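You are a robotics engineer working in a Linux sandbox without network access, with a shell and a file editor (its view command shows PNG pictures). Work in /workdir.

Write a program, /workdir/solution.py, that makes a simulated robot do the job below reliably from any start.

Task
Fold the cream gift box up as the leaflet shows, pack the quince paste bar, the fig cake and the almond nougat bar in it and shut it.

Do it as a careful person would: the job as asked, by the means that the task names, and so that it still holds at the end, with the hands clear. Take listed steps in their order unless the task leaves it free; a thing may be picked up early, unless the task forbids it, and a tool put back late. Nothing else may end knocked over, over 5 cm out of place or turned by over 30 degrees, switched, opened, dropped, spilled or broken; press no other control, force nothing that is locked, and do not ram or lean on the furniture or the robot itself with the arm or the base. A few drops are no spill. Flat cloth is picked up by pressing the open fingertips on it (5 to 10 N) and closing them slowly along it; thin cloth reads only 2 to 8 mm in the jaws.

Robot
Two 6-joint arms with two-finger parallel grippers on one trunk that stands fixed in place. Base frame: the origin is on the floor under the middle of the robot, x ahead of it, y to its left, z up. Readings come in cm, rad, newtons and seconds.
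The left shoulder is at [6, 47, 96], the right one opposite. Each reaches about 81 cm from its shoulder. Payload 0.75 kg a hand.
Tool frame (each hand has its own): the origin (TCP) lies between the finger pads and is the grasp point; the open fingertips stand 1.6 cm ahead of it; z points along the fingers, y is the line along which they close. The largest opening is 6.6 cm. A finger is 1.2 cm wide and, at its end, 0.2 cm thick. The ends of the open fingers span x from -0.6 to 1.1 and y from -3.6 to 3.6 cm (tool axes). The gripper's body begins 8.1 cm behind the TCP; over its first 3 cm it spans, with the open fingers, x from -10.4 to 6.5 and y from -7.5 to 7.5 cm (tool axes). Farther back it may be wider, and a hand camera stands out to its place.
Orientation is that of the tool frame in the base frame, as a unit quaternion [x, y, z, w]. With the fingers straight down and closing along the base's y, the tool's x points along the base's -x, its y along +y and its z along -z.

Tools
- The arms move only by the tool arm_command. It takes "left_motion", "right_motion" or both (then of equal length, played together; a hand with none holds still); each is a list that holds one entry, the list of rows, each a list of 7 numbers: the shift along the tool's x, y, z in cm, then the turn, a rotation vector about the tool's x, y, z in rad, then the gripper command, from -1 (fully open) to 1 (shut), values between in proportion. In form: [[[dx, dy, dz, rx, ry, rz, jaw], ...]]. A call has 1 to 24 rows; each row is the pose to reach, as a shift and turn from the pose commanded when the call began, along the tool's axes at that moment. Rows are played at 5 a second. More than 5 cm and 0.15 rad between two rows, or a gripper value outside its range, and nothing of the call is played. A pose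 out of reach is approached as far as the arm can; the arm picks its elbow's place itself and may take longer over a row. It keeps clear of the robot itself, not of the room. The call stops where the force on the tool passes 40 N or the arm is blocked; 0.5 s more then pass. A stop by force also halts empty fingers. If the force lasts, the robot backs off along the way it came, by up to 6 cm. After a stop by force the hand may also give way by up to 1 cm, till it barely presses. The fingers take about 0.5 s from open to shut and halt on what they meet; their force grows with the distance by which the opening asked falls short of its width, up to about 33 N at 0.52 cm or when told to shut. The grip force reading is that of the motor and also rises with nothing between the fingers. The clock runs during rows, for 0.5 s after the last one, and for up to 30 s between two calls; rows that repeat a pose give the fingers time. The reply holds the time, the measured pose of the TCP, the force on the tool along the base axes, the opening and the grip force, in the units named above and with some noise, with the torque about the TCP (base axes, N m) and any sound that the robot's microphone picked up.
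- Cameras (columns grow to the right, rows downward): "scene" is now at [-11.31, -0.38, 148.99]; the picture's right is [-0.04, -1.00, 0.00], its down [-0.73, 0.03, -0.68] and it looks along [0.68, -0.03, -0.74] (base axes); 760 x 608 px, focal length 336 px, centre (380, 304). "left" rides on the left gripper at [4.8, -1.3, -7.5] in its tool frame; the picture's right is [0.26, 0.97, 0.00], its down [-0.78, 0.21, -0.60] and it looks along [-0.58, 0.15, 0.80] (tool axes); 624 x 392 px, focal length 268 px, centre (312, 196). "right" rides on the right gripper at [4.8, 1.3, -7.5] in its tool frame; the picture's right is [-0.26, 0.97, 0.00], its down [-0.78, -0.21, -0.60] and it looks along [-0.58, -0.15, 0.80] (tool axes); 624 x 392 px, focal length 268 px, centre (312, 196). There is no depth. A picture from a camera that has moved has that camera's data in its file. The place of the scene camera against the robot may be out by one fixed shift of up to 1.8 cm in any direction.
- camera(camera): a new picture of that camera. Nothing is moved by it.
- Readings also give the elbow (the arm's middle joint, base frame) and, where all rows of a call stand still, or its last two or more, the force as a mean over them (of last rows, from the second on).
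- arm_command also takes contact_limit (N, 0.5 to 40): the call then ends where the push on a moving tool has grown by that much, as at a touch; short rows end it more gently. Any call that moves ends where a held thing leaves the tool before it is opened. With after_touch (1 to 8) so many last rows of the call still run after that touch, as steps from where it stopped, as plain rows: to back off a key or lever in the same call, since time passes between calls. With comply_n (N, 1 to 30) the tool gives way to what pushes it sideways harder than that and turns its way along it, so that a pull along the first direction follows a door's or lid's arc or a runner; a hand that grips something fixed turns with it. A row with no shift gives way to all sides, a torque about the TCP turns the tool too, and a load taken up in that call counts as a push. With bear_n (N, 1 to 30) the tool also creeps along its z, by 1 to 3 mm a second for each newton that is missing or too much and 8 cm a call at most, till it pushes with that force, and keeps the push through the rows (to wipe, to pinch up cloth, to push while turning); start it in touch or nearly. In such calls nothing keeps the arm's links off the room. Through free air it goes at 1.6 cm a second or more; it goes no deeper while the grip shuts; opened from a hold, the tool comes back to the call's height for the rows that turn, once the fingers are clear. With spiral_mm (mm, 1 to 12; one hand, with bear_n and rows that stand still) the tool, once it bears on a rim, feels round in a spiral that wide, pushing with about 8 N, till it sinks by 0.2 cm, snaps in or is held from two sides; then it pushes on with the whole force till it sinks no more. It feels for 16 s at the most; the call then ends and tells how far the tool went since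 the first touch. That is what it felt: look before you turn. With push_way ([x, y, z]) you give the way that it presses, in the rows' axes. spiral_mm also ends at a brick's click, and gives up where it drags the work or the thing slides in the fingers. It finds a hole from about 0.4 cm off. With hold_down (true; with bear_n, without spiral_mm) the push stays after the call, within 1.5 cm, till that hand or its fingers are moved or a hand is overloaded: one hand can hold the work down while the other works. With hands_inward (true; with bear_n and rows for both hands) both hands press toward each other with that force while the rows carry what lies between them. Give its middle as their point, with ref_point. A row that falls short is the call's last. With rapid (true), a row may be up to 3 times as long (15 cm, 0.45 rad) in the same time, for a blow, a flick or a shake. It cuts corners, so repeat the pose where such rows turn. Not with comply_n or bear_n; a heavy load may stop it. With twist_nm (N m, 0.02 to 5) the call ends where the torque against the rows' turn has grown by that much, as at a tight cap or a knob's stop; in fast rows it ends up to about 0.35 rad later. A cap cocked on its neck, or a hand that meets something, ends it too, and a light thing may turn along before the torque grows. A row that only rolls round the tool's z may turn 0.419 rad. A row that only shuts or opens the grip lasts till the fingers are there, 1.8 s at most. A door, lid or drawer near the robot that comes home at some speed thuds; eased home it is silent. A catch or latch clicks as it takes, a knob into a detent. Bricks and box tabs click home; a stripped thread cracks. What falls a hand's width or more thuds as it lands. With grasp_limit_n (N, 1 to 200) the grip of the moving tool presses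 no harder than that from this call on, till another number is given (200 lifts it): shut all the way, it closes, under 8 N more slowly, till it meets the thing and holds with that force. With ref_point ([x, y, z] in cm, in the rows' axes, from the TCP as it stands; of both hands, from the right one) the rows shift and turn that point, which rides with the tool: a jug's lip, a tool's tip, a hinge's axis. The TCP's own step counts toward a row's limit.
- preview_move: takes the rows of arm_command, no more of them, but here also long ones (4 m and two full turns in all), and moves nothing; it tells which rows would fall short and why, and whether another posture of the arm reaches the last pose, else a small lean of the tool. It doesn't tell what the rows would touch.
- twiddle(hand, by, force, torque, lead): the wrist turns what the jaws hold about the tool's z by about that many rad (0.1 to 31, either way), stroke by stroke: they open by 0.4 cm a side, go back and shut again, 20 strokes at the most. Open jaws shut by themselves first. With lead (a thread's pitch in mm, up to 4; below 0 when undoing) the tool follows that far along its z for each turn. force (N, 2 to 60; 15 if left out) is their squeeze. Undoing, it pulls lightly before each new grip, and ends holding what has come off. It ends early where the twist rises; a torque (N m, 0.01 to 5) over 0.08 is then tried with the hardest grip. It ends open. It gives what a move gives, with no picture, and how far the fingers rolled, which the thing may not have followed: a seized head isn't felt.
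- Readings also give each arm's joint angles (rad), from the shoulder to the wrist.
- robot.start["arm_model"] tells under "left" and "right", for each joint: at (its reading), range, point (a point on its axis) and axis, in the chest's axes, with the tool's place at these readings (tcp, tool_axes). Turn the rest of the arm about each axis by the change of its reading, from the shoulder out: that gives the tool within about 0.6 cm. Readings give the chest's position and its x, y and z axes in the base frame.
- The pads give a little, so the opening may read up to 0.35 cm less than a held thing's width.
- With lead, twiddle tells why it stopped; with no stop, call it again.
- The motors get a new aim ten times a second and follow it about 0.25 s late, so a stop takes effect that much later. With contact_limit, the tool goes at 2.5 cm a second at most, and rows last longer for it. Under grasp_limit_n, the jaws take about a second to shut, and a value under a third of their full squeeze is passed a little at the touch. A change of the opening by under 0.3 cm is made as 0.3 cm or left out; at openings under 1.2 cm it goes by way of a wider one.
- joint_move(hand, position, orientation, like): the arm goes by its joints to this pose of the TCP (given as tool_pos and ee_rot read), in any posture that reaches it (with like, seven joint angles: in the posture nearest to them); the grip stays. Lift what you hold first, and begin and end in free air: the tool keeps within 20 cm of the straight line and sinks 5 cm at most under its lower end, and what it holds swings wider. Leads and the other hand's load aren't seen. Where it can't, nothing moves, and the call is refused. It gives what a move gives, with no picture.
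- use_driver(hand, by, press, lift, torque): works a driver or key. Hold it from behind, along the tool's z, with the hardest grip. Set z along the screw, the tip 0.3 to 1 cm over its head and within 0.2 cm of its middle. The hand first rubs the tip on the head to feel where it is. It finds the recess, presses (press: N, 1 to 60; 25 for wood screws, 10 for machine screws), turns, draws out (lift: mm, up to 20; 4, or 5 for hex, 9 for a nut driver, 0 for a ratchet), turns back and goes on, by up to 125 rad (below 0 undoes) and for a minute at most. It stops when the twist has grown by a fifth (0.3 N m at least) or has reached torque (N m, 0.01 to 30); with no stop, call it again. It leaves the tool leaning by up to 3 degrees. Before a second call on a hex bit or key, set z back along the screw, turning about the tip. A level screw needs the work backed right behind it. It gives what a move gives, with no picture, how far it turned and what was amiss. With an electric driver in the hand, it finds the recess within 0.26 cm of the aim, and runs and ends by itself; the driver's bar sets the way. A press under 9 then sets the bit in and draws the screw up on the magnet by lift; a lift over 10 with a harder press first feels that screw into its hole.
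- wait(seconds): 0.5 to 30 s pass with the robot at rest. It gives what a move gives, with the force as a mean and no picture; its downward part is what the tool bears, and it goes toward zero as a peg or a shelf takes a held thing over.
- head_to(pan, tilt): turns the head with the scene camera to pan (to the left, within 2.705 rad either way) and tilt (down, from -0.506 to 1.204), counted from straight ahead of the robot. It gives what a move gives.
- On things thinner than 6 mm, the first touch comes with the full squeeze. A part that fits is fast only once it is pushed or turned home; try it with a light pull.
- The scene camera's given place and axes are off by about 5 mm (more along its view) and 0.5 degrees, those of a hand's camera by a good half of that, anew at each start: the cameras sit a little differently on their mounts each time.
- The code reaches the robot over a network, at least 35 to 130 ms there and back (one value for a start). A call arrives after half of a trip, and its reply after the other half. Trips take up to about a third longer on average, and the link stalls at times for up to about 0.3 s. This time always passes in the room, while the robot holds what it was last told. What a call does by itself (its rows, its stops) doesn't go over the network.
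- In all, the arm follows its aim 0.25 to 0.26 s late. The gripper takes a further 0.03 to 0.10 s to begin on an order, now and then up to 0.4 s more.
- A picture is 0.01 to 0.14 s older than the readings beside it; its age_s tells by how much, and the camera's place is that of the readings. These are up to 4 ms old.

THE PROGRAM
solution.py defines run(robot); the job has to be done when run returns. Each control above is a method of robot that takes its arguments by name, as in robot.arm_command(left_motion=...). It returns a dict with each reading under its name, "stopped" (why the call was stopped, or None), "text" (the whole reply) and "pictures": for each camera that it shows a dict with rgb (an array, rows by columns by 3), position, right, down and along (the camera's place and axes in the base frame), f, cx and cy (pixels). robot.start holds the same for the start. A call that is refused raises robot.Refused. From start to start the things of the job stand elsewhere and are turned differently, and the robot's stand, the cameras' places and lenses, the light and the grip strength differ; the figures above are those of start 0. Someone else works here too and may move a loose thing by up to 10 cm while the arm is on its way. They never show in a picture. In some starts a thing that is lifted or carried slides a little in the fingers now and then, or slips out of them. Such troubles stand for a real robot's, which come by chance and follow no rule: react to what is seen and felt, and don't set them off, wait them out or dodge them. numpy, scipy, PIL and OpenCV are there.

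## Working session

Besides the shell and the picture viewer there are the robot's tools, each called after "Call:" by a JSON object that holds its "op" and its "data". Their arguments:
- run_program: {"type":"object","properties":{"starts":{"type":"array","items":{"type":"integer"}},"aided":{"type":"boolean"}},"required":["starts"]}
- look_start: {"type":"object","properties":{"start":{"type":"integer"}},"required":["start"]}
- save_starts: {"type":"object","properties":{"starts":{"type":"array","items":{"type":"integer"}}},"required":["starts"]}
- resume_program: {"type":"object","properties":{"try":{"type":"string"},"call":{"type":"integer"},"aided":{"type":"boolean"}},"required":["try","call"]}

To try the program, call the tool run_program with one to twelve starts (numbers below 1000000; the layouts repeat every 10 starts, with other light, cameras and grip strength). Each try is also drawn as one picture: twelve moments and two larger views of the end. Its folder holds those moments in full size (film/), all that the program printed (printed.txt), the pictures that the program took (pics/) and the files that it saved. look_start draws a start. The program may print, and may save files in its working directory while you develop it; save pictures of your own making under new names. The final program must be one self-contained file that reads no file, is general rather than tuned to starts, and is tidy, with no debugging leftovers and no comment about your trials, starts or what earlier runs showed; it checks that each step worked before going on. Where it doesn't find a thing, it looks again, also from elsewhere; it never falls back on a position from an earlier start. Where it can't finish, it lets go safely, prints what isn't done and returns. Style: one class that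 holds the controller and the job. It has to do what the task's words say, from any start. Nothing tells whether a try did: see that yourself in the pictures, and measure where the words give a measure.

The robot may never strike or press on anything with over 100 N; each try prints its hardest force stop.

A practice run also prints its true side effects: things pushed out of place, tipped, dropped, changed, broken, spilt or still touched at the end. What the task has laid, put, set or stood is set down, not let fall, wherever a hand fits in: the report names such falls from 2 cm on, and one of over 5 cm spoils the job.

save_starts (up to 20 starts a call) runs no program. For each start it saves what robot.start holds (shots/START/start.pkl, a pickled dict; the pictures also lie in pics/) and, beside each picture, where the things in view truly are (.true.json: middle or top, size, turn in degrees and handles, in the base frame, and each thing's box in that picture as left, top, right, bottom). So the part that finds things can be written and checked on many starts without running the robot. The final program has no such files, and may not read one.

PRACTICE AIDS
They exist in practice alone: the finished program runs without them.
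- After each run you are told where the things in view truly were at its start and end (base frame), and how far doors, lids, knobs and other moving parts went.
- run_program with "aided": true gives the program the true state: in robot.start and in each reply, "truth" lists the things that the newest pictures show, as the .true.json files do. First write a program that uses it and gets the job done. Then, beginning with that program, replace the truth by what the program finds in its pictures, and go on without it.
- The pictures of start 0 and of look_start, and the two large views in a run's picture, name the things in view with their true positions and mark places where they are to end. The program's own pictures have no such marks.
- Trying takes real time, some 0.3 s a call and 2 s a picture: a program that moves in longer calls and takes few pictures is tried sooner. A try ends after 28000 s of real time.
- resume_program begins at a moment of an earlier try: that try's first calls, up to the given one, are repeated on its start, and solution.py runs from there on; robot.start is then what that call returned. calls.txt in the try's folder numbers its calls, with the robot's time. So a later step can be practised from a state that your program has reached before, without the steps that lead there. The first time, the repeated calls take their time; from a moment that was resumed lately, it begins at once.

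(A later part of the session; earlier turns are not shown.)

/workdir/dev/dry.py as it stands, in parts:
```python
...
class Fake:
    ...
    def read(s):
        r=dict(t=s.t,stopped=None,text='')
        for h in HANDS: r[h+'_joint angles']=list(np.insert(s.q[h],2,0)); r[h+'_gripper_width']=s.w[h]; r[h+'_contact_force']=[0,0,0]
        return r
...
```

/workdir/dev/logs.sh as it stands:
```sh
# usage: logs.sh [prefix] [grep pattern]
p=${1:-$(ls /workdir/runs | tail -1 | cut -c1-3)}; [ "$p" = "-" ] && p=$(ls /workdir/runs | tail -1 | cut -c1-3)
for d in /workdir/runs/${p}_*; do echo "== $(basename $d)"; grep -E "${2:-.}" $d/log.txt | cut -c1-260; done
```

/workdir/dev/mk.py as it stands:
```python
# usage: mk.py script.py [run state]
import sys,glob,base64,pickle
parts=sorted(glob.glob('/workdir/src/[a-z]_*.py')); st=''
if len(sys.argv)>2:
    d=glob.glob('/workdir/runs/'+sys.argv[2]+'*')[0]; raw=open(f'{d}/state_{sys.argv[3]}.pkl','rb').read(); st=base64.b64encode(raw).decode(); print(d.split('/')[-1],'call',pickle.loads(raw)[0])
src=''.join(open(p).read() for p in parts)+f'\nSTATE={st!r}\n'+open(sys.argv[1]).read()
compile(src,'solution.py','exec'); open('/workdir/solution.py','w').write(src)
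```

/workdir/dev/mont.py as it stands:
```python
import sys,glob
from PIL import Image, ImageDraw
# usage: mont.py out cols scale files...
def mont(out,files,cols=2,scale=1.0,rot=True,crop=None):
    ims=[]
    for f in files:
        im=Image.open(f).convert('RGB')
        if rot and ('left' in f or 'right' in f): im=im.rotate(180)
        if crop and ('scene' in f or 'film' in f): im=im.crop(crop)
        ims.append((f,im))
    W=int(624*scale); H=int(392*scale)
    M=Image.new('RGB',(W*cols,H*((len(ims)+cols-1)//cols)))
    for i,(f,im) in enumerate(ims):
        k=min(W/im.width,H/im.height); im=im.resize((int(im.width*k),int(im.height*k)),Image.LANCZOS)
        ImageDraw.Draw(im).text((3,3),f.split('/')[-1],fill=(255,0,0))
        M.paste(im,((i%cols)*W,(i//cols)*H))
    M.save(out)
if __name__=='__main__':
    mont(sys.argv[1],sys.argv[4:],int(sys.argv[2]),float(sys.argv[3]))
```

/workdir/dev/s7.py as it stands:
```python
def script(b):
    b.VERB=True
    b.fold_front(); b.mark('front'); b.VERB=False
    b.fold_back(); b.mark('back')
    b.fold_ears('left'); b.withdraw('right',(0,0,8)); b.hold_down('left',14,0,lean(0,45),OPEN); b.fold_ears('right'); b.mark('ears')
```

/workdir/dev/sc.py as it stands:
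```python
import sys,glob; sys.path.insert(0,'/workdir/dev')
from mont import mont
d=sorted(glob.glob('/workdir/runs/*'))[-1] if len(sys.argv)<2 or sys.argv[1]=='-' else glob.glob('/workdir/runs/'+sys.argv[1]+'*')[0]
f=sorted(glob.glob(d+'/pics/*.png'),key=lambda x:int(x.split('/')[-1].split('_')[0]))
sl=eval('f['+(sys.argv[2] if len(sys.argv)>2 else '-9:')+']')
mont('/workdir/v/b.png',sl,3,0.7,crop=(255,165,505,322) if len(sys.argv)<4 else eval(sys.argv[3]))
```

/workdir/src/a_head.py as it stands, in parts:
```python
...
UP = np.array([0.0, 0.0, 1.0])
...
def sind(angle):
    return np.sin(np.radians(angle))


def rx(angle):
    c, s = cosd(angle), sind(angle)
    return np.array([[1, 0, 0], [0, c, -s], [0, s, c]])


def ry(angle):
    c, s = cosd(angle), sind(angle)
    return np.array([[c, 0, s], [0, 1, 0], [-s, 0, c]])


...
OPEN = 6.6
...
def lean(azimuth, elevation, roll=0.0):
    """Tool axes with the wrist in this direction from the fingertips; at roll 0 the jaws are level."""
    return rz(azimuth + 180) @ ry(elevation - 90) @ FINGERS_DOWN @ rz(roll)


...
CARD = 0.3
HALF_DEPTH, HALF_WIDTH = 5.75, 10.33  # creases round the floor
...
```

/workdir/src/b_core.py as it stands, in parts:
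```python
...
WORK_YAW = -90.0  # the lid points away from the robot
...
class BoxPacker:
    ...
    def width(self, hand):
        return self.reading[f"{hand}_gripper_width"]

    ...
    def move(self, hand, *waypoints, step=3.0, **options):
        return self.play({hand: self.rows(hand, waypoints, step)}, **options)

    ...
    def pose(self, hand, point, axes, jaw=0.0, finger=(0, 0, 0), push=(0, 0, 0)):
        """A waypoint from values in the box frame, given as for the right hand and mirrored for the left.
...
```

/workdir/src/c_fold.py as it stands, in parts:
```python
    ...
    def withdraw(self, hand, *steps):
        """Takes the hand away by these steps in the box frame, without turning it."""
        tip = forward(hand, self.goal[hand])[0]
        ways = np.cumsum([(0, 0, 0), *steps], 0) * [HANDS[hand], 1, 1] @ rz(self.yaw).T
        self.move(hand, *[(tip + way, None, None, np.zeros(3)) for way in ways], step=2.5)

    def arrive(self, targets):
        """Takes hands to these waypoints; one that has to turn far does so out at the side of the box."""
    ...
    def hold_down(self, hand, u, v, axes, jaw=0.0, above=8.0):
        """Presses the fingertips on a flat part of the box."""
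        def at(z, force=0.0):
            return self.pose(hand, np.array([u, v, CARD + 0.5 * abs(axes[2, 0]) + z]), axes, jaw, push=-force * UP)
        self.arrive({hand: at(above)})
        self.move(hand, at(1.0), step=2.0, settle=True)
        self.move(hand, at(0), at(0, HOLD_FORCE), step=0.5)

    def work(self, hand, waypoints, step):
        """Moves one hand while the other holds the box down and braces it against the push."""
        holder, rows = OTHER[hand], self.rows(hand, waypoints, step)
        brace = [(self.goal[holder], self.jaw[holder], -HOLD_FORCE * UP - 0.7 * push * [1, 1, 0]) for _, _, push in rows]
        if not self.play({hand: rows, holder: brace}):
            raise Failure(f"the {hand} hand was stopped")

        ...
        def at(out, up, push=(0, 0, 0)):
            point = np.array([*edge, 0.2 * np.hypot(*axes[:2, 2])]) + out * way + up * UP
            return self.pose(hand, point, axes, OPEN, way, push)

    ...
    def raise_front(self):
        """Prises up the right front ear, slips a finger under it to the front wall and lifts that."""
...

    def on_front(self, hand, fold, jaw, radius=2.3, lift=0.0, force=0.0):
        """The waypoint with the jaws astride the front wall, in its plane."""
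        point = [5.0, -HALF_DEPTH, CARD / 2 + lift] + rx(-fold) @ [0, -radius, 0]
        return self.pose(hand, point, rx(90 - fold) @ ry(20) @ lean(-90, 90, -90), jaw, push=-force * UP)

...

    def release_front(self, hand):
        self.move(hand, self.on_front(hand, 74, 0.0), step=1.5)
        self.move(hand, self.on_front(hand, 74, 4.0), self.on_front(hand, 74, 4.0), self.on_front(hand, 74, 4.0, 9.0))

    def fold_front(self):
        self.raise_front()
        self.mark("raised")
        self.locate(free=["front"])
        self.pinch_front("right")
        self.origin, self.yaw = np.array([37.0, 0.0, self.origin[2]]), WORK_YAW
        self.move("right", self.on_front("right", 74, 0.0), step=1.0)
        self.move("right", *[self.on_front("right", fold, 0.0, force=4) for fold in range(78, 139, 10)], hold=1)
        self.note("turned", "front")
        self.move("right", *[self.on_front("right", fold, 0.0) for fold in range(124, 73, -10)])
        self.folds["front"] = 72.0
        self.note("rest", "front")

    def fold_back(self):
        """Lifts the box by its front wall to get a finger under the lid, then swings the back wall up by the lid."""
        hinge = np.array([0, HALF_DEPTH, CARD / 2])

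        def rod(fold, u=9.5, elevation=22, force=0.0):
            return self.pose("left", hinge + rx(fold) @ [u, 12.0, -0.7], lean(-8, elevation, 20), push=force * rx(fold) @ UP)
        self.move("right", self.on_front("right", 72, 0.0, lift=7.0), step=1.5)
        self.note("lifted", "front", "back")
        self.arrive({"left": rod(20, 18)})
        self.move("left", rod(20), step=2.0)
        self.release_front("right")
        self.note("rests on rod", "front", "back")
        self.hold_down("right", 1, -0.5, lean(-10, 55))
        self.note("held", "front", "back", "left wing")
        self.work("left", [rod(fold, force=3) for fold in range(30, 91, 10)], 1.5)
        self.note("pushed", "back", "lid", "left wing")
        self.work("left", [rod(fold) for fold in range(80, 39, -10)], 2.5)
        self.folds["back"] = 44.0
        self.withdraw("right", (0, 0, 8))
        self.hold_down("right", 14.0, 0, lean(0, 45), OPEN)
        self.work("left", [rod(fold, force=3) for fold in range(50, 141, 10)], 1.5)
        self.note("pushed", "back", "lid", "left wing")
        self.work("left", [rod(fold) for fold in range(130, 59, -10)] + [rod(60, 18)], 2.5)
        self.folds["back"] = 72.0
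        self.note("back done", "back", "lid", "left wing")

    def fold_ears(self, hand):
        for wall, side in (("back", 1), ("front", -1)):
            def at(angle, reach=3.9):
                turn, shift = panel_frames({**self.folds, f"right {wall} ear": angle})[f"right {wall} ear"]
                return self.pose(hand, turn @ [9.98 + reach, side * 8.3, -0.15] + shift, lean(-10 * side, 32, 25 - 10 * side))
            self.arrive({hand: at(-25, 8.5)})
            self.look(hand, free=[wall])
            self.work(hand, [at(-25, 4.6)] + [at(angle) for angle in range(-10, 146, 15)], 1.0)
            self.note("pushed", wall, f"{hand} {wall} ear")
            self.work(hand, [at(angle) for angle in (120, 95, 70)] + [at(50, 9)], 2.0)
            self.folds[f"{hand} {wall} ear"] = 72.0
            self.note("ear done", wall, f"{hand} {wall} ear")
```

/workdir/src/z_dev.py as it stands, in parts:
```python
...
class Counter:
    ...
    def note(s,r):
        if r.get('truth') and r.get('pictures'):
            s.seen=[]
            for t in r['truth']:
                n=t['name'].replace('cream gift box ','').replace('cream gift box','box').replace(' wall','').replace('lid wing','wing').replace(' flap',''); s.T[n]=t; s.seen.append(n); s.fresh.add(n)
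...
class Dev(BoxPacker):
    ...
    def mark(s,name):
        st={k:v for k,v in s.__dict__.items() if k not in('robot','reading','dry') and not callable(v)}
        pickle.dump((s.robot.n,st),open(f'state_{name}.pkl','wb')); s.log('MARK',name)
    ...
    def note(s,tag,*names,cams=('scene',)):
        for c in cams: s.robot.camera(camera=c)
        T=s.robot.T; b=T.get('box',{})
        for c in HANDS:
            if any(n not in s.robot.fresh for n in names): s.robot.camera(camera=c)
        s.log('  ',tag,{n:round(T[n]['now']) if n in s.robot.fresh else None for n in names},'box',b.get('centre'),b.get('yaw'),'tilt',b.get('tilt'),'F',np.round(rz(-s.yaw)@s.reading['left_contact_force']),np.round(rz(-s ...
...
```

Call:
{"op": "resume_program", "data": {"try": "016_start7", "call": 47, "aided": true}}

```text
start 7: the program ran to its end; ended at 261 s after 115 calls; force stops 0; side effects: gift left side is still touched; picture: runs/027_start7/film.png
truly, at the start (base frame, cm): cream gift box middle [37.3, -10.1, 74.1], turned -60.0 degrees; quince paste bar middle [36.7, 33.9, 75.0], turned -105.0 degrees; cream gift box inside top [37.6, -9.9, 74.3], turned -60.0 degrees; fig cake middle [46.9, 31.6, 75.0], turned 27.0 degrees; almond nougat bar middle [30.0, -37.5, 75.0], turned -171.0 degrees; cream gift box left inner wall middle [27.8, 6.3, 74.1], turned to 0.0 degrees (shut 90.0, open 0.0); cream gift box left wall top middle [29.3, 3.8, 74.1], turned to 0.0 degrees (shut 90.0, open 0.0); cream gift box left back ear middle [38.2, 4.9, 74.1], turned to 0.0 degrees (shut 90.0, open 0.0); cream gift box front wall middle [30.1, -14.3, 74.1], turned to 0.0 degrees (shut 90.0, open 0.0); cream gift box left outer wall middle [30.8,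 1.2, 74.1], turned to -0.0 degrees (shut 90.0, open 0.0); cream gift box right front ear middle [36.4, -25.0, 74.1], turned to -0.0 degrees (shut 90.0, open 0.0); cream gift box left lid wing middle [46.2, 8.0, 74.1], turned to 0.0 degrees (shut 90.0, open 0.0); cream gift box right outer wall middle [43.8, -21.3, 74.1], turned to -0.0 degrees (shut 90.0, open 0.0); cream gift box left front ear middle [23.9, -3.4, 74.1], turned to -0.0 degrees (shut 90.0, open 0.0); cream gift box right wall top middle [45.3, -23.9, 74.1], turned to 0.0 degrees (shut 90.0, open 0.0); cream gift box back wall middle [44.6, -5.8, 74.1], turned to -0.0 degrees (shut 90.0, open 0.0)
truly, at the end (base frame, cm): cream gift box middle [38.0, 0.8, 74.2], turned -89.0 degrees; quince paste bar middle [36.7, 33.9, 75.0], turned -105.0 degrees; cream gift box inside top [38.4, 0.8, 74.3], turned -89.0 degrees; fig cake middle [46.9, 31.6, 75.0], turned 27.0 degrees; almond nougat bar middle [30.0, -37.5, 75.0], turned -171.0 degrees; cream gift box left wall top middle [37.7, 16.8, 74.1], turned to 0.3 degrees (shut 90.0, open 0.0); cream gift box left outer wall middle [37.8, 13.8, 74.1], turned to -0.0 degrees (shut 90.0, open 0.0); cream gift box left inner wall middle [37.7, 19.7, 74.2], turned to 0.0 degrees (shut 90.0, open 0.0); cream gift box right wall top middle [38.2, -15.2, 74.2], turned to 1.0 degrees (shut 90.0, open 0.0); cream gift box right inner wall middle [38.3, -18.1, 74.2], turned to -0.0 degrees (shut 90.0, open 0.0); cream gift box left front ear middle [33.2, 11.8, 77.4], turned to 66.3 degrees (shut 90.0, open 0.0); cream gift box right outer wall middle [38.2, -12.2, 74.2], turned to 0.0 degrees (shut 90.0, open 0.0); cream gift box right front ear middle [33.5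, -10.3, 77.4], turned to 63.9 degrees (shut 90.0, open 0.0); cream gift box left back ear middle [46.0, 13.5, 74.2], turned to 1.2 degrees (shut 90.0, open 0.0); cream gift box right back ear middle [46.4, -11.5, 74.2], turned to 0.7 degrees (shut 90.0, open 0.0); cream gift box front wall middle [31.2, 0.7, 76.6], turned to 66.8 degrees (shut 90.0, open 0.0)
truly, parts that move: cream gift box left inner wall turns from 90 (shut) to 0 (open) degrees: 0 at the start, 0 to 0 on the way, 0 at the end; cream gift box left wall top turns from 90 (shut) to 0 (open) degrees: 0 at the start, 0 to 0.3 on the way, 0.3 at the end; cream gift box left back ear turns from 90 (shut) to 0 (open) degrees: 0 at the start, 0 to 1.2 on the way, 1.2 at the end; cream gift box front wall turns from 90 (shut) to 0 (open) degrees: 0 at the start, 0 to 136.9 on the way, 66.8 at the end; cream gift box left outer wall turns from 90 (shut) to 0 (open) degrees: -0 at the start, -0 to 0.9 on the way, -0 at the end; cream gift box right front ear turns from 90 (shut) to 0 (open) degrees: -0 at the start, -1.8 to 127.3 on the way, 63.9 at the end; cream gift box left lid wing turns from 90 (shut) to 0 (open) degrees: 0 at the start, 0 to 1.1 on the way, 1.1 at the end; cream gift box right outer wall turns from 90 (shut) to 0 (open) degrees: -0 at the start, -0.1 to 0.2 on the way, 0 at the end
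```

```bash
cd /workdir && sh dev/logs.sh
```

```text
== 027_start7
#57 116s    look 384 err [-0.35 -0.35] -0.3 {}
#59 120s       w goal [12.27 -7.9   0.73] err [-0.2  -0.18 -0.04] rot [-0.4 -0.  -0.3] push [-14.  -0.  -4.] F [17. -5.  6.] holder err [ 0.22 -0.06  0.01] [-14.  -5.  22.]
#60 124s       w goal [11.54 -7.9   3.48] err [ 0.01 -0.13 -0.35] rot [-0.4  0.3 -0.8] push [-12.  -0.  -7.] F [10. -1. -2.] holder err [ 0.14 -0.02 -0.05] [-3.  3. 18.]
#61 126s       w goal [13.77 -7.9   3.48] err [-0.1  -0.02 -0.07] rot [-0.1  0.2  0. ] push [0. 0. 0.] F [-7.  6. -5.] holder err [ 0.2  -0.07 -0.03] [-1. -3. 19.]
#62 126s    prised {'right front ear': 8} box [39.3, -0.5, 74.1] -86.0 tilt 0 F [-1. -3. 19.] [-7.  6. -5.]
#67 131s    look 411 err [-0.29 -0.32] -0.0 {'right front ear': (10, 8)}
#69 136s       w goal [ 8.75 -9.79  3.01] err [ 0.05  0.03 -0.12] rot [-0.1 -0.4  0.1] push [-4. -0.  0.] F [ 5. -2.  5.] holder err [ 0.19 -0.06 -0.01] [-0.  2. 21.]
#70 139s       w goal [ 6.95 -9.53  4.54] err [ 0.85  0.66 -0.34] rot [-1.  -0.1 -1.5] push [-6.  3.  8.] F [ 13.  -5. -17.] holder err [ 0.08  0.05 -0.01] [-7. -1. 21.]
#71 139s    under {'front': 28, 'right front ear': 22} box [39.3, -0.4, 74.1] -86.0 tilt 0 F [-7. -1. 21.] [ 13.  -5. -17.]
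#72 140s       w goal [ 6.65 -7.9   6.75] err [ 0.94  1.12 -0.25] rot [-1.1 -0.  -2.8] push [-2.  8.  5.] F [  4.  -4. -15.] holder err [ 0.03  0.   -0.01] [ 0.  5. 22.]
#73 140s    60 {'front': 74, 'right front ear': 17} box [39.3, -0.3, 74.1] -86.0 tilt 0 F [ 0.  5. 22.] [  4.  -4. -15.]
#74 142s       w goal [ 6.65 -5.74  7.61] err [ 0.57  0.09 -0.59] rot [-1.8 -0.5 -1.8] push [-2.  9.  0.] F [  8. -14.  -1.] holder err [-0.13  0.32 -0.08] [ 0.  7. 18.]
#75 142s    pushed {'front': 80, 'right front ear': 11} box [39.5, 0.1, 74.1] -82.0 tilt 0 F [ 0.  7. 18.] [  8. -14.  -1.]
#76 144s       w goal [15.45 -9.57  4.4 ] err [-0.13  0.12  0.33] rot [ 0.5 -0.1 -0. ] push [0. 0. 0.] F [-2.  2. -8.] holder err [-0.04  0.41  0.01] [-5. -3. 20.]
#78 150s MARK raised
#79 150s    look 341 err [-0.32 -0.34] -0.9 {'front': (41, 40)}
#85 162s    pinched 0.41 {'front': 61} box [41.7, 0.6, 74.1] -82.0 tilt 0 F [ 3.  4. -3.] [-0.  2.  8.]
#88 166s    turned {'front': 137} box [37.3, 0.2, 74.1] -89.0 tilt 0 F [ 2.  2. -4.] [ 3. -2. 15.]
#90 170s    rest {'front': 74} box [37.6, 0.6, 74.2] -90.0 tilt 0 F [ 1.  2. -3.] [-3.  1.  6.]
#90 170s MARK front
#92 172s    lifted {'front': 62, 'back': 0} box [37.6, 0.0, 78.9] -89.0 tilt 10 F [ 2.  2. -2.] [ 0.  2. -6.]
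#97 179s    rests on rod {'front': 71, 'back': 0} box [37.8, 0.7, 74.2] -89.0 tilt 0 F [-2. -6.  4.] [-7.  4. -5.]
#103 188s    held {'front': 71, 'back': 0, 'left wing': 1} box [37.8, 0.7, 74.1] -89.0 tilt 0 F [-2. -3.  2.] [-0. -0. 13.]
#107 191s    pushed {'back': 0, 'lid': None, 'left wing': None} box [37.8, 0.7, 74.1] -89.0 tilt 0 F [ 3.  6. -6.] [ 6. -4. 18.]
#118 208s    pushed {'back': None, 'lid': None, 'left wing': None} box [37.9, 0.8, 74.1] -89.0 tilt 0 F [1. 2. 3.] [ 5. -4. 23.]
#122 211s    back done {'back': None, 'lid': None, 'left wing': 1} box [37.9, 0.8, 74.2] -89.0 tilt 0 F [ 3.  8. -6.] [ 4. -4. 22.]
#122 211s MARK back
#125 213s    look 208 err [-0.43 -0.28] -0.8 {'back': (64, None)}
#128 220s    pushed {'back': 0, 'left back ear': 1} box [37.9, 0.8, 74.1] -89.0 tilt 0 F [-4. -6.  3.] [ 4. -5. 24.]
#132 222s    ear done {'back': None, 'left back ear': 1} box [37.9, 0.8, 74.2] -89.0 tilt 0 F [ 3.  5. -6.] [ 5. -4. 23.]
#135 223s    look 205 err [-0.43 -0.22] -0.7 {'front': (71, 71)}
#138 230s    pushed {'front': 65, 'left front ear': 132} box [37.9, 0.8, 74.1] -89.0 tilt 0 F [-4. -3.  4.] [ 4. -5. 22.]
#140 232s    ear done {'front': 65, 'left front ear': 66} box [37.9, 0.8, 74.1] -89.0 tilt 0 F [ 0. -1. -5.] [ 5. -4. 22.]
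#147 241s    look 143 err [-0.31 -0.28] -0.9 {'back': (63, None)}
#150 248s    pushed {'back': 0, 'right back ear': 1} box [38.0, 0.8, 74.2] -89.0 tilt 0 F [-2.  0. 22.] [ 4. -5.  4.]
#154 250s    ear done {'back': None, 'right back ear': 1} box [38.0, 0.8, 74.2] -89.0 tilt 0 F [-2.  0. 21.] [-2.  5. -7.]
#157 252s    look 137 err [ 0.29 -0.3 ] 0.7 {'front': (71, 65)}
#160 259s    pushed {'front': 67, 'right front ear': 127} box [38.0, 0.8, 74.2] -89.0 tilt 0 F [-2. -1. 21.] [ 4. -2.  4.]
#162 261s    ear done {'front': 67, 'right front ear': 64} box [38.0, 0.8, 74.2] -89.0 tilt 0 F [-1. -0. 21.] [ 0. -1. -6.]
#162 261s MARK ears
```

```bash
cd /workdir && ls runs/027_start7/pics | grep png | tr '\n' ' '; python3 dev/sc.py 027 7:16 "(290,180,500,312)"
```

```text
065_scene.png 076_scene.png 077_right.png 083_right.png 088_scene.png 089_right.png 094_right.png 096_right.png 098_right.png 103_scene.png 110_scene.png 113_scene.png 115_scene.png 117_scene.png 122_scene.png 128_scene.png 130_scene.png 131_left.png 132_right.png 142_scene.png 143_left.png 144_right.png 146_scene.png 147_left.png 148_right.png 150_scene.png 151_left.png 154_scene.png 156_scene.png 157_left.png 158_right.png 160_scene.png 161_left.png 164_scene.png 166_scene.png 172_scene.png 173_right.png 176_scene.png 178_scene.png 179_left.png 180_right.png 182_scene.png 183_right.png 186_scene.png 188_scene.png 
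```

View /workdir/v/b.png

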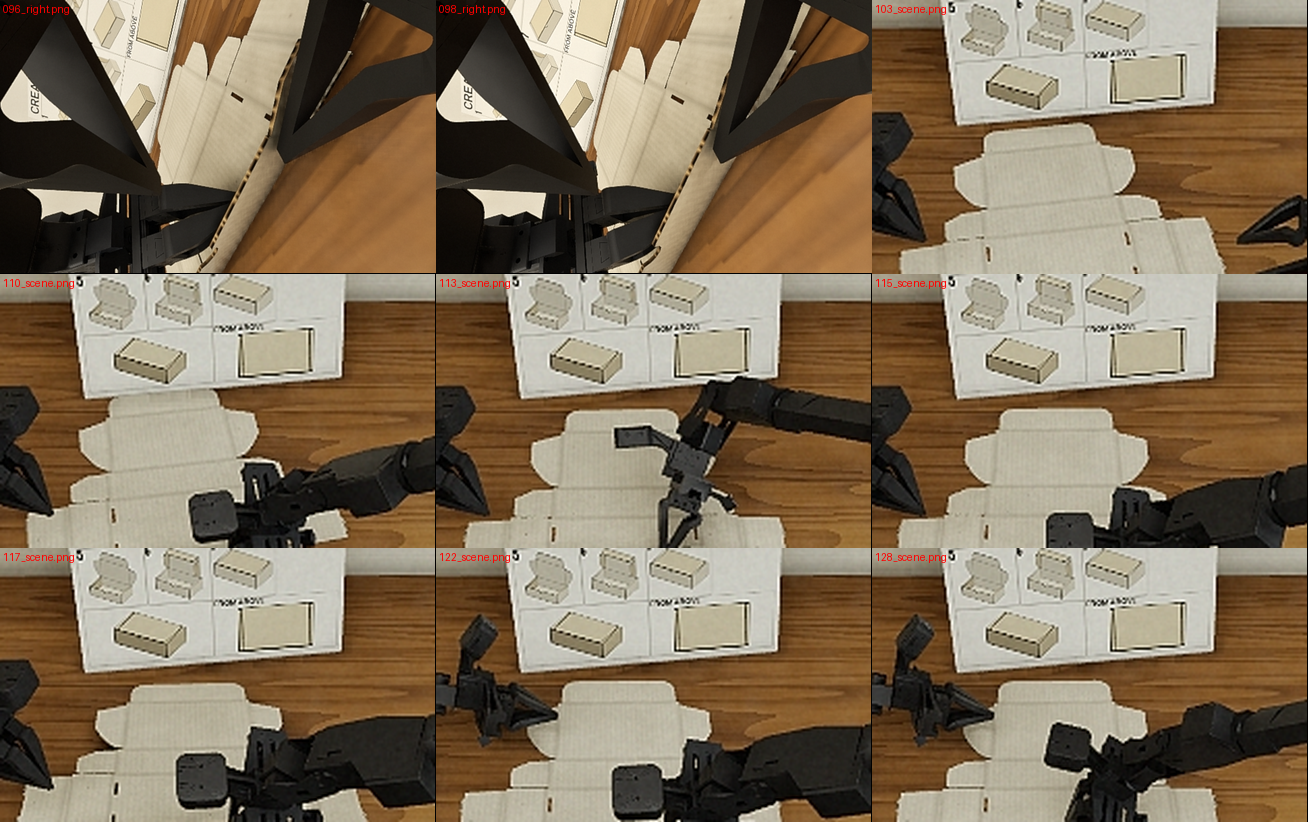

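```bash
cd /workdir && python3 - <<'E'
p='src/c_fold.py'; s=open(p).read()
a=s.index('    def on_front('); b=s.index('    def release_front(')
s=s[:a]+'''    def on_front(self, hand, fold, jaw, radius=2.3, shift=(0, 0, 0), force=0.0):
        """The waypoint with the jaws astride the front wall, in its plane."""
        point = np.add([5.0, -HALF_DEPTH, CARD / 2], shift) + rx(-fold) @ [0, -radius, 0]
        return self.pose(hand, point, rx(90 - fold) @ ry(20) @ lean(-90, 90, -90), jaw, push=-force * UP)

    def pinch_front(self, hand):
        shift = (0, -3.0 * sind(max(70 - self.folds["front"], 0)), 0)
        self.arrive({hand: self.on_front(hand, 78, 5.6, 9.0, shift)})
        self.move(hand, self.on_front(hand, 78, 5.6, 1.6, shift), step=1.5)
        self.move(hand, self.on_front(hand, 78, 0.0, 1.9, shift), self.on_front(hand, 78, 0.0, 2.3, shift), hold=2)
        self.note("pinched %.2f" % self.width(hand), "front")

'''+s[b:]
s=s.replace('self.on_front("right", 72, 0.0, lift=7.0), step=1.5)','self.on_front("right", 72, 0.0, shift=4 * UP), self.on_front("right", 54, 0.0, shift=7 * UP), step=1.5)')
s=s.replace('''        self.raise_front()
        self.mark("raised")
''','')
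s=s.replace("np.array([37.0, 0.0, self.origin[2]]), WORK_YAW","np.array([37.5, 0.0, self.origin[2]]), WORK_YAW")
s=s.replace('[at(-25, 4.6)] + [at(angle) for angle in range(-10, 146, 15)]','[at(-25, 4.6)] + [at(angle) for angle in range(-10, 161, 15)]')
open(p,'w').write(s)
open('dev/s7.py','w').write('''def script(b):
    b.fold_front(); b.mark('front')
    b.fold_back(); b.mark('back')
    b.fold_ears('left'); b.withdraw('right',(0,0,8)); b.hold_down('left',14,0,lean(0,45),OPEN); b.fold_ears('right'); b.mark('ears')
''')
E
python3 dev/mk.py dev/s7.py 027 raised && python3 dev/dry.py | head -30
```

```text
027_start7 call 78
#83 fold_front/pinch_front 2 R.f+|front:-0.0@1 R.f-|front:0.1@1
#87 fold_front 2 R.f+|front:0.7@1 R.f-|front:0.8@1
#92 fold_front 13 R.f+|front:0.7@12 R.f-|front:0.8@12
#96 fold_back 6 R.f+|front:0.2@1 R.f-|front:0.7@1
#102 fold_back/release_front 5 R.f+|front:-0.5@3 R.f-|front:-0.1@4
#124 fold_back/hold_down 4 R.f+|right outer:0.8@3 R.f-|right outer:0.8@3
#125 fold_back/hold_down 6 R.f+|right outer:-0.0@1 R.f-|right outer:-0.0@1 R.f-|right top:0.6@1 R.f+|right top:0.6@1 R.f+|right front ear:0.7@1
#126 fold_back 20 L.f+|left wing:0.0@1 L.f-|left wing:0.2@1 L.f+|lid:0.3@1 L.f-|lid:0.3@1
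#136 fold_ears 28 L.f-|left back ear:-0.5@5 L.f+|left back ear:-0.3@7 L.rail|left wing:0.8@27
#146 fold_ears 28 L.f+|left front ear:-0.5@5 L.f-|left front ear:-0.4@7 L.f-|front:0.7@27
#154 withdraw 8 R.f-|right outer:-0.0@1 R.f+|right outer:-0.0@1 R.f+|right top:0.6@1 R.f-|right top:0.6@1 R.f+|right front ear:0.7@1
#157 hold_down 6 L.f-|left outer:0.1@1 L.f+|left outer:0.1@1 L.f+|left top:0.6@1 L.f-|left top:0.6@1
#160 fold_ears 28 R.f+|right back ear:-0.5@5 R.f-|right back ear:-0.3@7 R.rail|right wing:0.8@27
#170 fold_ears 28 R.f-|right front ear:-0.5@7 R.f+|right front ear:-0.5@9 R.f+|front:0.7@27
dry ok, calls 99 time 107
```

Call:
{"op": "resume_program", "data": {"try": "027_start7", "call": 78, "aided": true}}

```text
start 7: the program ran to its end; ended at 263 s after 84 calls; force stops 0; side effects: gift left side is still touched; picture: runs/028_start7/film.png
truly, at the start (base frame, cm): cream gift box middle [37.3, -10.1, 74.1], turned -60.0 degrees; quince paste bar middle [36.7, 33.9, 75.0], turned -105.0 degrees; cream gift box inside top [37.6, -9.9, 74.3], turned -60.0 degrees; fig cake middle [46.9, 31.6, 75.0], turned 27.0 degrees; almond nougat bar middle [30.0, -37.5, 75.0], turned -171.0 degrees; cream gift box left inner wall middle [27.8, 6.3, 74.1], turned to 0.0 degrees (shut 90.0, open 0.0); cream gift box left wall top middle [29.3, 3.8, 74.1], turned to 0.0 degrees (shut 90.0, open 0.0); cream gift box left back ear middle [38.2, 4.9, 74.1], turned to 0.0 degrees (shut 90.0, open 0.0); cream gift box front wall middle [30.1, -14.3, 74.1], turned to 0.0 degrees (shut 90.0, open 0.0); cream gift box left outer wall middle [30.8, 1.2, 74.1], turned to -0.0 degrees (shut 90.0, open 0.0); cream gift box right front ear middle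 [36.4, -25.0, 74.1], turned to -0.0 degrees (shut 90.0, open 0.0); cream gift box left lid wing middle [46.2, 8.0, 74.1], turned to 0.0 degrees (shut 90.0, open 0.0); cream gift box right outer wall middle [43.8, -21.3, 74.1], turned to -0.0 degrees (shut 90.0, open 0.0); cream gift box left front ear middle [23.9, -3.4, 74.1], turned to -0.0 degrees (shut 90.0, open 0.0); cream gift box right wall top middle [45.3, -23.9, 74.1], turned to 0.0 degrees (shut 90.0, open 0.0); cream gift box back wall middle [44.6, -5.8, 74.1], turned to -0.0 degrees (shut 90.0, open 0.0)
truly, at the end (base frame, cm): cream gift box middle [38.4, 0.8, 74.1], turned -88.0 degrees; quince paste bar middle [36.7, 33.9, 75.0], turned -105.0 degrees; cream gift box inside top [38.8, 0.8, 74.3], turned -88.0 degrees; fig cake middle [46.9, 31.6, 75.0], turned 27.0 degrees; almond nougat bar middle [30.0, -37.5, 75.0], turned -171.0 degrees; cream gift box left wall top middle [37.9, 16.8, 74.1], turned to 0.3 degrees (shut 90.0, open 0.0); cream gift box left outer wall middle [38.0, 13.8, 74.1], turned to -0.0 degrees (shut 90.0, open 0.0); cream gift box left inner wall middle [37.8, 19.7, 74.2], turned to 0.0 degrees (shut 90.0, open 0.0); cream gift box right wall top middle [38.9, -15.2, 74.2], turned to 1.0 degrees (shut 90.0, open 0.0); cream gift box right inner wall middle [39.0, -18.1, 74.2], turned to 0.0 degrees (shut 90.0, open 0.0); cream gift box left front ear middle [33.5, 11.3, 77.5], turned to 75.0 degrees (shut 90.0, open 0.0); cream gift box right outer wall middle [38.8, -12.2, 74.2], turned to 0.0 degrees (shut 90.0, open 0.0); cream gift box right front ear middle [34.1, -10.1, 77.4], turned to 71.1 degrees (shut 90.0, open 0.0); cream gift box left back ear middle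 [46.3, 13.6, 74.2], turned to 1.4 degrees (shut 90.0, open 0.0); cream gift box right back ear middle [47.1, -11.4, 74.2], turned to 0.8 degrees (shut 90.0, open 0.0); cream gift box front wall middle [31.6, 0.6, 76.5], turned to 64.9 degrees (shut 90.0, open 0.0)
truly, parts that move: cream gift box left inner wall turns from 90 (shut) to 0 (open) degrees: 0 at the start, 0 to 0 on the way, 0 at the end; cream gift box left wall top turns from 90 (shut) to 0 (open) degrees: 0 at the start, 0 to 0.3 on the way, 0.3 at the end; cream gift box left back ear turns from 90 (shut) to 0 (open) degrees: 0 at the start, 0 to 1.4 on the way, 1.4 at the end; cream gift box front wall turns from 90 (shut) to 0 (open) degrees: 0 at the start, 0 to 137.2 on the way, 64.9 at the end; cream gift box left outer wall turns from 90 (shut) to 0 (open) degrees: -0 at the start, -0 to 0.9 on the way, -0 at the end; cream gift box right front ear turns from 90 (shut) to 0 (open) degrees: -0 at the start, -2 to 140 on the way, 71.1 at the end; cream gift box left lid wing turns from 90 (shut) to 0 (open) degrees: 0 at the start, 0 to 1 on the way, 1 at the end; cream gift box right outer wall turns from 90 (shut) to 0 (open) degrees: -0 at the start, -0.1 to -0 on the way, 0 at the end
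```

```bash
cd /workdir && sh dev/logs.sh
```

```text
== 028_start7
#79 150s    look 341 err [-0.32 -0.34] -0.8 {'front': (41, 40)}
#85 161s    pinched 0.25 {'front': 73} box [39.3, -0.1, 74.1] -82.0 tilt 0 F [ 2.  3. -3.] [-5.  6. -1.]
#88 166s    turned {'front': 137} box [37.8, 0.1, 74.1] -89.0 tilt 0 F [ 1.  3. -3.] [ 6. -4. 14.]
#90 169s    rest {'front': 74} box [38.0, 0.5, 74.2] -89.0 tilt 0 F [ 1.  2. -3.] [-5.  1.  2.]
#90 169s MARK front
#92 171s    lifted {'front': 45, 'back': 0} box [38.2, -0.3, 79.2] -90.0 tilt 11 F [ 1.  2. -3.] [-8.  3. -4.]
#97 178s    rests on rod {'front': 71, 'back': 0} box [38.2, 0.6, 74.2] -88.0 tilt 0 F [-2. -6.  3.] [-4.  3. -4.]
#103 187s    held {'front': 71, 'back': 0, 'left wing': 1} box [38.3, 0.7, 74.1] -88.0 tilt 0 F [-2. -3.  3.] [ 5. -3. 18.]
#104 191s       w goal [-9.5   6.45 12.15] err [ 0.28 -0.69 -0.33] rot [-0.1  0.3 -1.2] push [-0. -3.  0.] F [ 2.  7. -5.] holder err [-0.03  0.06 -0.23] [ 4. -5. 20.]
#107 191s    pushed {'back': 0, 'lid': None, 'left wing': None} box [38.3, 0.7, 74.1] -88.0 tilt 0 F [ 2.  7. -5.] [ 4. -5. 20.]
#108 193s       w goal [-9.5  15.39  7.33] err [-0.23  0.15 -0.16] rot [-0.4 -0.   0.3] push [0. 0. 0.] F [-3. -7.  3.] holder err [-0.06  0.05 -0.2 ] [ 6. -4. 19.]
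#115 207s       w goal [-9.5  -2.99  8.4 ] err [-0.11 -0.63 -0.48] rot [-0.5  0.9 -0.8] push [ 0. -2. -2.] F [1. 1. 3.] holder err [-0.04  0.02 -0.1 ] [ 4. -3. 26.]
#118 207s    pushed {'back': None, 'lid': None, 'left wing': None} box [38.3, 0.8, 74.2] -88.0 tilt 0 F [1. 1. 3.] [ 4. -3. 26.]
#119 211s       w goal [-18.    12.36  10.19] err [-0.06  0.08 -0.15] rot [-0.3 -0.1  0.3] push [0. 0. 0.] F [ 3.  8. -6.] holder err [ 0.01  0.   -0.14] [ 4. -2. 22.]
#122 211s    back done {'back': None, 'lid': None, 'left wing': 1} box [38.3, 0.8, 74.2] -88.0 tilt 0 F [ 3.  8. -6.] [ 4. -2. 22.]
#122 211s MARK back
#125 212s    look 223 err [-0.38 -0.22] -1.1 {'back': (66, None)}
#127 220s       w goal [-6.57  5.05  3.26] err [-0.24  0.22 -0.02] rot [-0.1  0.2  0.3] push [0. 0. 0.] F [-4. -4.  3.] holder err [-0.05 -0.06 -0.14] [ 3. -2. 23.]
#128 220s    pushed {'back': 0, 'left back ear': 1} box [38.3, 0.8, 74.2] -88.0 tilt 0 F [-4. -4.  3.] [ 3. -2. 23.]
#129 222s       w goal [-15.99   0.69   5.23] err [ 0.03  0.27 -0.  ] rot [-0.1 -0.1  0.1] push [0. 0. 0.] F [ 3.  6. -7.] holder err [-0.03 -0.03 -0.17] [ 4. -3. 23.]
#132 222s    ear done {'back': None, 'left back ear': 1} box [38.3, 0.8, 74.2] -88.0 tilt 0 F [ 3.  6. -7.] [ 4. -3. 23.]
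#135 224s    look 225 err [-0.38 -0.13] -1.1 {'front': (70, 71)}
#137 231s       w goal [-6.57 -4.8   3.2 ] err [-0.24  0.4  -0.04] rot [0.4 0.3 0.1] push [0. 0. 0.] F [-1.  3.  3.] holder err [-0.03 -0.03 -0.17] [ 2. -2. 22.]
#138 231s    pushed {'front': 64, 'left front ear': 148} box [38.3, 0.8, 74.2] -88.0 tilt 0 F [-1.  3.  3.] [ 2. -2. 22.]
#139 233s       w goal [-15.99  -0.3    4.81] err [0.08 0.26 0.05] rot [-0.   0.2  0.1] push [0. 0. 0.] F [ 1.  0. -6.] holder err [-0.03 -0.03 -0.17] [ 3. -2. 23.]
#140 233s    ear done {'front': 64, 'left front ear': 75} box [38.3, 0.8, 74.2] -88.0 tilt 0 F [ 1.  0. -6.] [ 3. -2. 23.]
#147 242s    look 154 err [ 0.33 -0.33] -0.8 {'back': (68, None)}
#149 249s       w goal [6.57 4.94 3.24] err [ 0.29  0.01 -0.2 ] rot [-0.  -0.3 -0.3] push [0. 0. 0.] F [ 4. -5.  4.] holder err [ 0.12 -0.03 -0.07] [-2. -3. 21.]
#150 249s    pushed {'back': 0, 'right back ear': 1} box [38.4, 0.8, 74.2] -88.0 tilt 0 F [-2. -3. 21.] [ 4. -5.  4.]
#151 252s       w goal [15.99  0.51  5.05] err [ 0.09 -0.03 -0.03] rot [ 0.2  0.  -0.3] push [0. 0. 0.] F [-3.  6. -7.] holder err [ 0.12 -0.03 -0.07] [-3. -2. 22.]
#154 252s    ear done {'back': None, 'right back ear': 1} box [38.4, 0.8, 74.2] -88.0 tilt 0 F [-3. -2. 22.] [-3.  6. -7.]
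#157 253s    look 157 err [ 0.33 -0.32] -0.9 {'front': (70, 64)}
#159 260s       w goal [ 6.57 -4.8   3.2 ] err [0.32 0.46 0.15] rot [ 0.5 -0.2 -0.4] push [0. 0. 0.] F [-0.  3.  4.] holder err [ 0.15 -0.08 -0.1 ] [-3. -4. 20.]
#160 260s    pushed {'front': 65, 'right front ear': 140} box [38.4, 0.8, 74.1] -88.0 tilt 0 F [-3. -4. 20.] [-0.  3.  4.]
#161 263s       w goal [15.99 -0.3   4.8 ] err [0.19 0.17 0.03] rot [ 0.1  0.  -0.3] push [0. 0. 0.] F [ 0. -1. -6.] holder err [ 0.12 -0.05 -0.12] [-2. -4. 21.]
#162 263s    ear done {'front': 65, 'right front ear': 71} box [38.4, 0.8, 74.1] -88.0 tilt 0 F [-2. -4. 21.] [ 0. -1. -6.]
#162 263s MARK ears
```

```bash
cd /workdir && python3 - <<'E'
p='src/c_fold.py'; s=open(p).read()
s=s.replace('self.on_front("right", 72, 0.0, shift=4 * UP), self.on_front("right", 54, 0.0, shift=7 * UP), step=1.5)','self.on_front("right", 66, 0.0, shift=11 * UP), step=2.0)')
s=s.replace('''        self.arrive({"left": rod(20, 18)})
        self.move("left", rod(20), step=2.0)
''','''        low = [self.pose("left", np.array([u, 15.0, z]), lean(-8, 35, 20)) for u, z in ((18, 4), (16.5, 1.4), (11.5, 1.4))]
        self.arrive({"left": low[0]})
        self.move("left", *low, rod(20), step=1.5)
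''')
open(p,'w').write(s)
p='src/z_dev.py'; s=open(p).read()
s=s.replace("if k not in('robot','reading','dry')","if k not in('robot','reading','dry','VERB')"); open(p,'w').write(s)
open('dev/s7.py','w').write('''def script(b):
    b.VERB=False
    b.fold_back(); b.mark('back')
    b.fold_ears('left'); b.withdraw('right',(0,0,8)); b.hold_down('left',14,0,lean(0,45),OPEN); b.fold_ears('right'); b.mark('ears')
''')
E
python3 dev/mk.py dev/s7.py 028 front && python3 dev/dry.py | head -8
```

```text
028_start7 call 90
#91 fold_back 6 R.f+|front:0.7@1
#96 fold_back 11 L.f-|left wing:0.5@7 L.f+|left wing:0.5@7
#97 fold_back/release_front 8 R.f+|front:-0.3@7 R.f-|front:-0.1@7
#119 fold_back/hold_down 4 R.f+|right outer:0.8@3 R.f-|right outer:0.8@3
#120 fold_back/hold_down 6 R.f+|right outer:-0.0@1 R.f-|right outer:-0.0@1 R.f-|right top:0.6@1 R.f+|right top:0.6@1 R.f+|right front ear:0.7@1
#121 fold_back 20 L.f+|left wing:0.0@1 L.f-|left wing:0.2@1 L.f+|lid:0.3@1 L.f-|lid:0.3@1
#131 fold_ears 28 L.f-|left back ear:-0.5@5 L.f+|left back ear:-0.3@7 L.rail|left wing:0.8@27
#141 fold_ears 28 L.f+|left front ear:-0.5@5 L.f-|left front ear:-0.4@7 L.f-|front:0.7@27
```

Call:
{"op": "resume_program", "data": {"try": "028_start7", "call": 90, "aided": true}}

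```text
start 7: the program ran to its end; ended at 265 s after 73 calls; force stops 0; side effects: gift left side is still touched; picture: runs/029_start7/film.png
truly, at the start (base frame, cm): cream gift box middle [37.3, -10.1, 74.1], turned -60.0 degrees; quince paste bar middle [36.7, 33.9, 75.0], turned -105.0 degrees; cream gift box inside top [37.6, -9.9, 74.3], turned -60.0 degrees; fig cake middle [46.9, 31.6, 75.0], turned 27.0 degrees; almond nougat bar middle [30.0, -37.5, 75.0], turned -171.0 degrees; cream gift box left inner wall middle [27.8, 6.3, 74.1], turned to 0.0 degrees (shut 90.0, open 0.0); cream gift box left wall top middle [29.3, 3.8, 74.1], turned to 0.0 degrees (shut 90.0, open 0.0); cream gift box left back ear middle [38.2, 4.9, 74.1], turned to 0.0 degrees (shut 90.0, open 0.0); cream gift box front wall middle [30.1, -14.3, 74.1], turned to 0.0 degrees (shut 90.0, open 0.0); cream gift box left outer wall middle [30.8, 1.2, 74.1], turned to -0.0 degrees (shut 90.0, open 0.0); cream gift box right front ear middle [36.4, -25.0, 74.1], turned to -0.0 degrees (shut 90.0, open 0.0); cream gift box left lid wing middle [46.2, 8.0, 74.1], turned to 0.0 degrees (shut 90.0, open 0.0); cream gift box right outer wall middle [43.8, -21.3, 74.1], turned to -0.0 degrees (shut 90.0, open 0.0); cream gift box left front ear middle [23.9, -3.4, 74.1], turned to -0.0 degrees (shut 90.0, open 0.0); cream gift box right wall top middle [45.3, -23.9, 74.1], turned to 0.0 degrees (shut 90.0, open 0.0); cream gift box back wall middle [44.6, -5.8, 74.1], turned to -0.0 degrees (shut 90.0, open 0.0)
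truly, at the end (base frame, cm): cream gift box middle [39.0, -0.8, 74.1], turned -98.0 degrees; quince paste bar middle [36.7, 33.9, 75.0], turned -105.0 degrees; cream gift box inside top [39.3, -0.9, 74.3], turned -98.0 degrees; fig cake middle [46.9, 31.6, 75.0], turned 27.0 degrees; almond nougat bar middle [30.0, -37.5, 75.0], turned -171.0 degrees; cream gift box left outer wall middle [40.7, 12.1, 74.1], turned to -0.0 degrees (shut 90.0, open 0.0); cream gift box left wall top middle [41.0, 15.0, 74.1], turned to 0.3 degrees (shut 90.0, open 0.0); cream gift box left inner wall middle [41.4, 17.9, 74.2], turned to 0.0 degrees (shut 90.0, open 0.0); cream gift box right wall top middle [36.9, -16.7, 74.2], turned to 0.9 degrees (shut 90.0, open 0.0); cream gift box right inner wall middle [36.5, -19.6, 74.2], turned to 0.2 degrees (shut 90.0, open 0.0); cream gift box left front ear middle [35.8, 10.3, 77.5], turned to 75.2 degrees (shut 90.0, open 0.0); cream gift box right outer wall middle [37.3, -13.7, 74.2], turned to 0.0 degrees (shut 90.0, open 0.0); cream gift box right front ear middle [32.9, -10.9, 77.5], turned to 72.3 degrees (shut 90.0, open 0.0); cream gift box left back ear middle [48.8, 10.5, 74.2], turned to 0.7 degrees (shut 90.0, open 0.0); cream gift box right back ear middle [45.5, -14.3, 74.2], turned to 0.4 degrees (shut 90.0, open 0.0); cream gift box front wall middle [32.1, 0.1, 76.5], turned to 64.7 degrees (shut 90.0, open 0.0)
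truly, parts that move: cream gift box left inner wall turns from 90 (shut) to 0 (open) degrees: 0 at the start, 0 to 0 on the way, 0 at the end; cream gift box left wall top turns from 90 (shut) to 0 (open) degrees: 0 at the start, 0 to 0.3 on the way, 0.3 at the end; cream gift box left back ear turns from 90 (shut) to 0 (open) degrees: 0 at the start, 0 to 0.8 on the way, 0.7 at the end; cream gift box front wall turns from 90 (shut) to 0 (open) degrees: 0 at the start, 0 to 137.2 on the way, 64.7 at the end; cream gift box left outer wall turns from 90 (shut) to 0 (open) degrees: -0 at the start, -0 to 1.5 on the way, -0 at the end; cream gift box right front ear turns from 90 (shut) to 0 (open) degrees: -0 at the start, -2 to 142.3 on the way, 72.3 at the end; cream gift box left lid wing turns from 90 (shut) to 0 (open) degrees: 0 at the start, 0 to 28.2 on the way, 8.5 at the end; cream gift box right outer wall turns from 90 (shut) to 0 (open) degrees: -0 at the start, -0 to 2.8 on the way, 0 at the end
```

```bash
cd /workdir && sh dev/logs.sh
```

```text
== 029_start7
#92 171s    lifted {'front': 50, 'back': 0} box [37.9, -0.4, 82.4] -90.0 tilt 18 F [ 1.  2. -2.] [-1.  1. -6.]
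#97 180s    rests on rod {'front': 71, 'back': 0} box [38.6, -1.0, 75.9] -94.0 tilt 10 F [-1. -3.  3.] [-6.  4. -5.]
#103 189s    held {'front': 70, 'back': 12, 'left wing': 28} box [38.8, -0.9, 74.1] -97.0 tilt 0 F [-2. -3.  2.] [ 1.  0. 15.]
#107 192s    pushed {'back': 0, 'lid': None, 'left wing': None} box [38.8, -0.9, 74.1] -97.0 tilt 0 F [ 4.  6. -6.] [ 3. -4. 15.]
#118 209s    pushed {'back': 0, 'lid': None, 'left wing': None} box [38.8, -0.8, 74.2] -97.0 tilt 0 F [0. 2. 4.] [ 4. -4. 24.]
#122 212s    back done {'back': 0, 'lid': None, 'left wing': None} box [38.8, -0.8, 74.2] -97.0 tilt 0 F [ 2.  7. -6.] [ 2. -1. 21.]
#122 212s MARK back
#125 214s    look 218 err [-0.43 -0.35] -0.9 {'back': (72, None)}
#128 222s    pushed {'back': 0, 'left back ear': 1} box [38.9, -0.8, 74.1] -97.0 tilt 0 F [-4. -6.  4.] [ 2. -2. 21.]
#132 224s    ear done {'back': None, 'left back ear': 1} box [38.9, -0.8, 74.2] -97.0 tilt 0 F [ 4.  6. -7.] [ 2. -2. 21.]
#135 226s    look 205 err [-0.43 -0.34] -1.0 {'front': (70, 70)}
#138 233s    pushed {'front': 64, 'left front ear': 148} box [38.9, -0.8, 74.1] -97.0 tilt 0 F [0. 3. 1.] [ 3. -2. 21.]
#140 235s    ear done {'front': 64, 'left front ear': 75} box [38.9, -0.8, 74.1] -97.0 tilt 0 F [-1. -6.  4.] [ 2. -2. 20.]
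#147 244s    look 160 err [ 0.12 -0.48] -2.8 {'back': (70, None)}
#150 251s    pushed {'back': 0, 'right back ear': 0} box [38.9, -0.8, 74.1] -97.0 tilt 0 F [-1. -4. 22.] [ 5. -5.  4.]
#154 253s    ear done {'back': None, 'right back ear': 0} box [38.9, -0.8, 74.1] -97.0 tilt 0 F [-1. -5. 22.] [-3.  4. -7.]
#157 255s    look 153 err [ 0.36 -0.58] -1.5 {'front': (71, 64)}
#160 262s    pushed {'front': 65, 'right front ear': 142} box [39.0, -0.8, 74.1] -98.0 tilt 0 F [-2. -4. 22.] [1. 0. 3.]
#163 264s    ear done {'front': 65, 'right front ear': 72} box [39.0, -0.8, 74.1] -98.0 tilt 0 F [-2. -4. 22.] [-1. -0. -6.]
#163 264s MARK ears
```

```bash
cd /workdir && python3 - <<'E'
p='src/c_fold.py'; s=open(p).read()
a=s.index('    def fold_back('); b=s.index('    def fold_ears(')
s=s[:a]+'''    def fold_back(self):
        """Lifts the box by its front wall to get the jaws round a wing of the lid, and swings the back wall up by that."""
        def on_wing(fold, jaw=0.0, radius=0.6, force=0.0):
            bend = np.interp(fold, (15, 60, 140), (35, 20, 8))
            point = [0, HALF_DEPTH, CARD / 2] + rx(fold) @ ([9.2, 11.8, 0] + ry(-bend) @ [radius, 0, 0])
            return self.pose("left", point, rx(fold) @ lean(0, bend, -90), jaw, push=force * rx(fold) @ UP)

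        def under(u, z):
            return self.pose("left", np.array([u, 17.5, z]), lean(0, 35, -90), 5.6, -UP)

        self.move("right", self.on_front("right", 68, 0.0, shift=9 * UP), step=2.0)
        self.arrive({"left": under(17.5, 3.5)})
        self.move("left", under(16.5, 0.5), under(9.8, 0.5), step=1.5)
        self.note("under", "front", "back", "left wing")
        self.move("right", self.on_front("right", 72, 0.0), step=1.5)
        self.move("left", under(9.8, 1.2), on_wing(8), hold=2)
        self.note("pinched %.2f" % self.width("left"), "front", "back", "left wing")
        self.release_front("right")
        self.hold_down("right", 0, -0.5, lean(-10, 55))
        self.note("held", "front", "back", "left wing")
        self.work("left", [on_wing(fold, force=3) for fold in range(20, 91, 10)], 1.5)
        self.note("pushed", "back", "lid", "left wing")
        self.work("left", [on_wing(fold) for fold in range(80, 44, -5)], 2.5)
        self.folds["back"] = 44.0
        self.withdraw("right", (0, 0, 8))
        self.hold_down("right", 14.0, 0, lean(0, 45), OPEN)
        self.work("left", [on_wing(fold, force=3) for fold in range(50, 141, 10)], 1.5)
        self.note("pushed", "back", "lid", "left wing")
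        self.work("left", [on_wing(fold) for fold in range(130, 69, -10)], 2.5)
        self.work("left", [on_wing(70, 4.0), on_wing(70, 4.0), on_wing(70, 4.0, 8.0)], 2.5)
        self.folds["back"] = 72.0
        self.note("back done", "back", "lid", "left wing")

'''+s[b:]
open(p,'w').write(s)
E
python3 dev/mk.py dev/s7.py 028 front && python3 dev/dry.py | head -18
```

```text
028_start7 call 90
#91 fold_back 5 R.f+|front:0.7@1
#96 fold_back 8 L.f-|left wing:0.1@5 L.f-|lid:0.5@7
#100 fold_back 6 R.f+|front:-0.2@5 R.f-|front:-0.1@5
#105 fold_back/release_front 1 R.f+|front:-0.3@0 R.f-|front:-0.1@0
#124 fold_back/hold_down 4 R.f+|right outer:0.8@3 R.f-|right outer:0.8@3
#125 fold_back/hold_down 6 R.f+|right outer:-0.0@1 R.f-|right outer:-0.0@1 R.f-|right top:0.6@1 R.f+|right top:0.6@1 R.f+|right front ear:0.7@1
#126 fold_back 19 L.d405|left inner:-1.2@15 L.d405|table:-2.7@18 L.rail|table:-1.3@18 L.rail|left inner:-0.0@18 L.body|table:0.5@18
#130 fold_back 14 L.d405|table:-2.2@1 L.d405|left inner:-1.2@1 L.rail|table:0.7@1
#140 fold_ears 28 L.f-|left back ear:-0.5@5 L.f+|left back ear:-0.3@7 L.rail|left wing:0.8@27
#150 fold_ears 28 L.f+|left front ear:-0.5@5 L.f-|left front ear:-0.4@7 L.f-|front:0.7@27
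#158 withdraw 8 R.f-|right outer:-0.0@1 R.f+|right outer:-0.0@1 R.f+|right top:0.6@1 R.f-|right top:0.6@1 R.f+|right front ear:0.7@1
#161 hold_down 6 L.f-|left outer:0.1@1 L.f+|left outer:0.1@1 L.f+|left top:0.6@1 L.f-|left top:0.6@1
#164 fold_ears 28 R.f+|right back ear:-0.5@5 R.f-|right back ear:-0.3@7 R.rail|right wing:0.8@27
#174 fold_ears 28 R.f-|right front ear:-0.5@7 R.f+|right front ear:-0.5@9 R.f+|front:0.7@27
dry ok, calls 91 time 116
```

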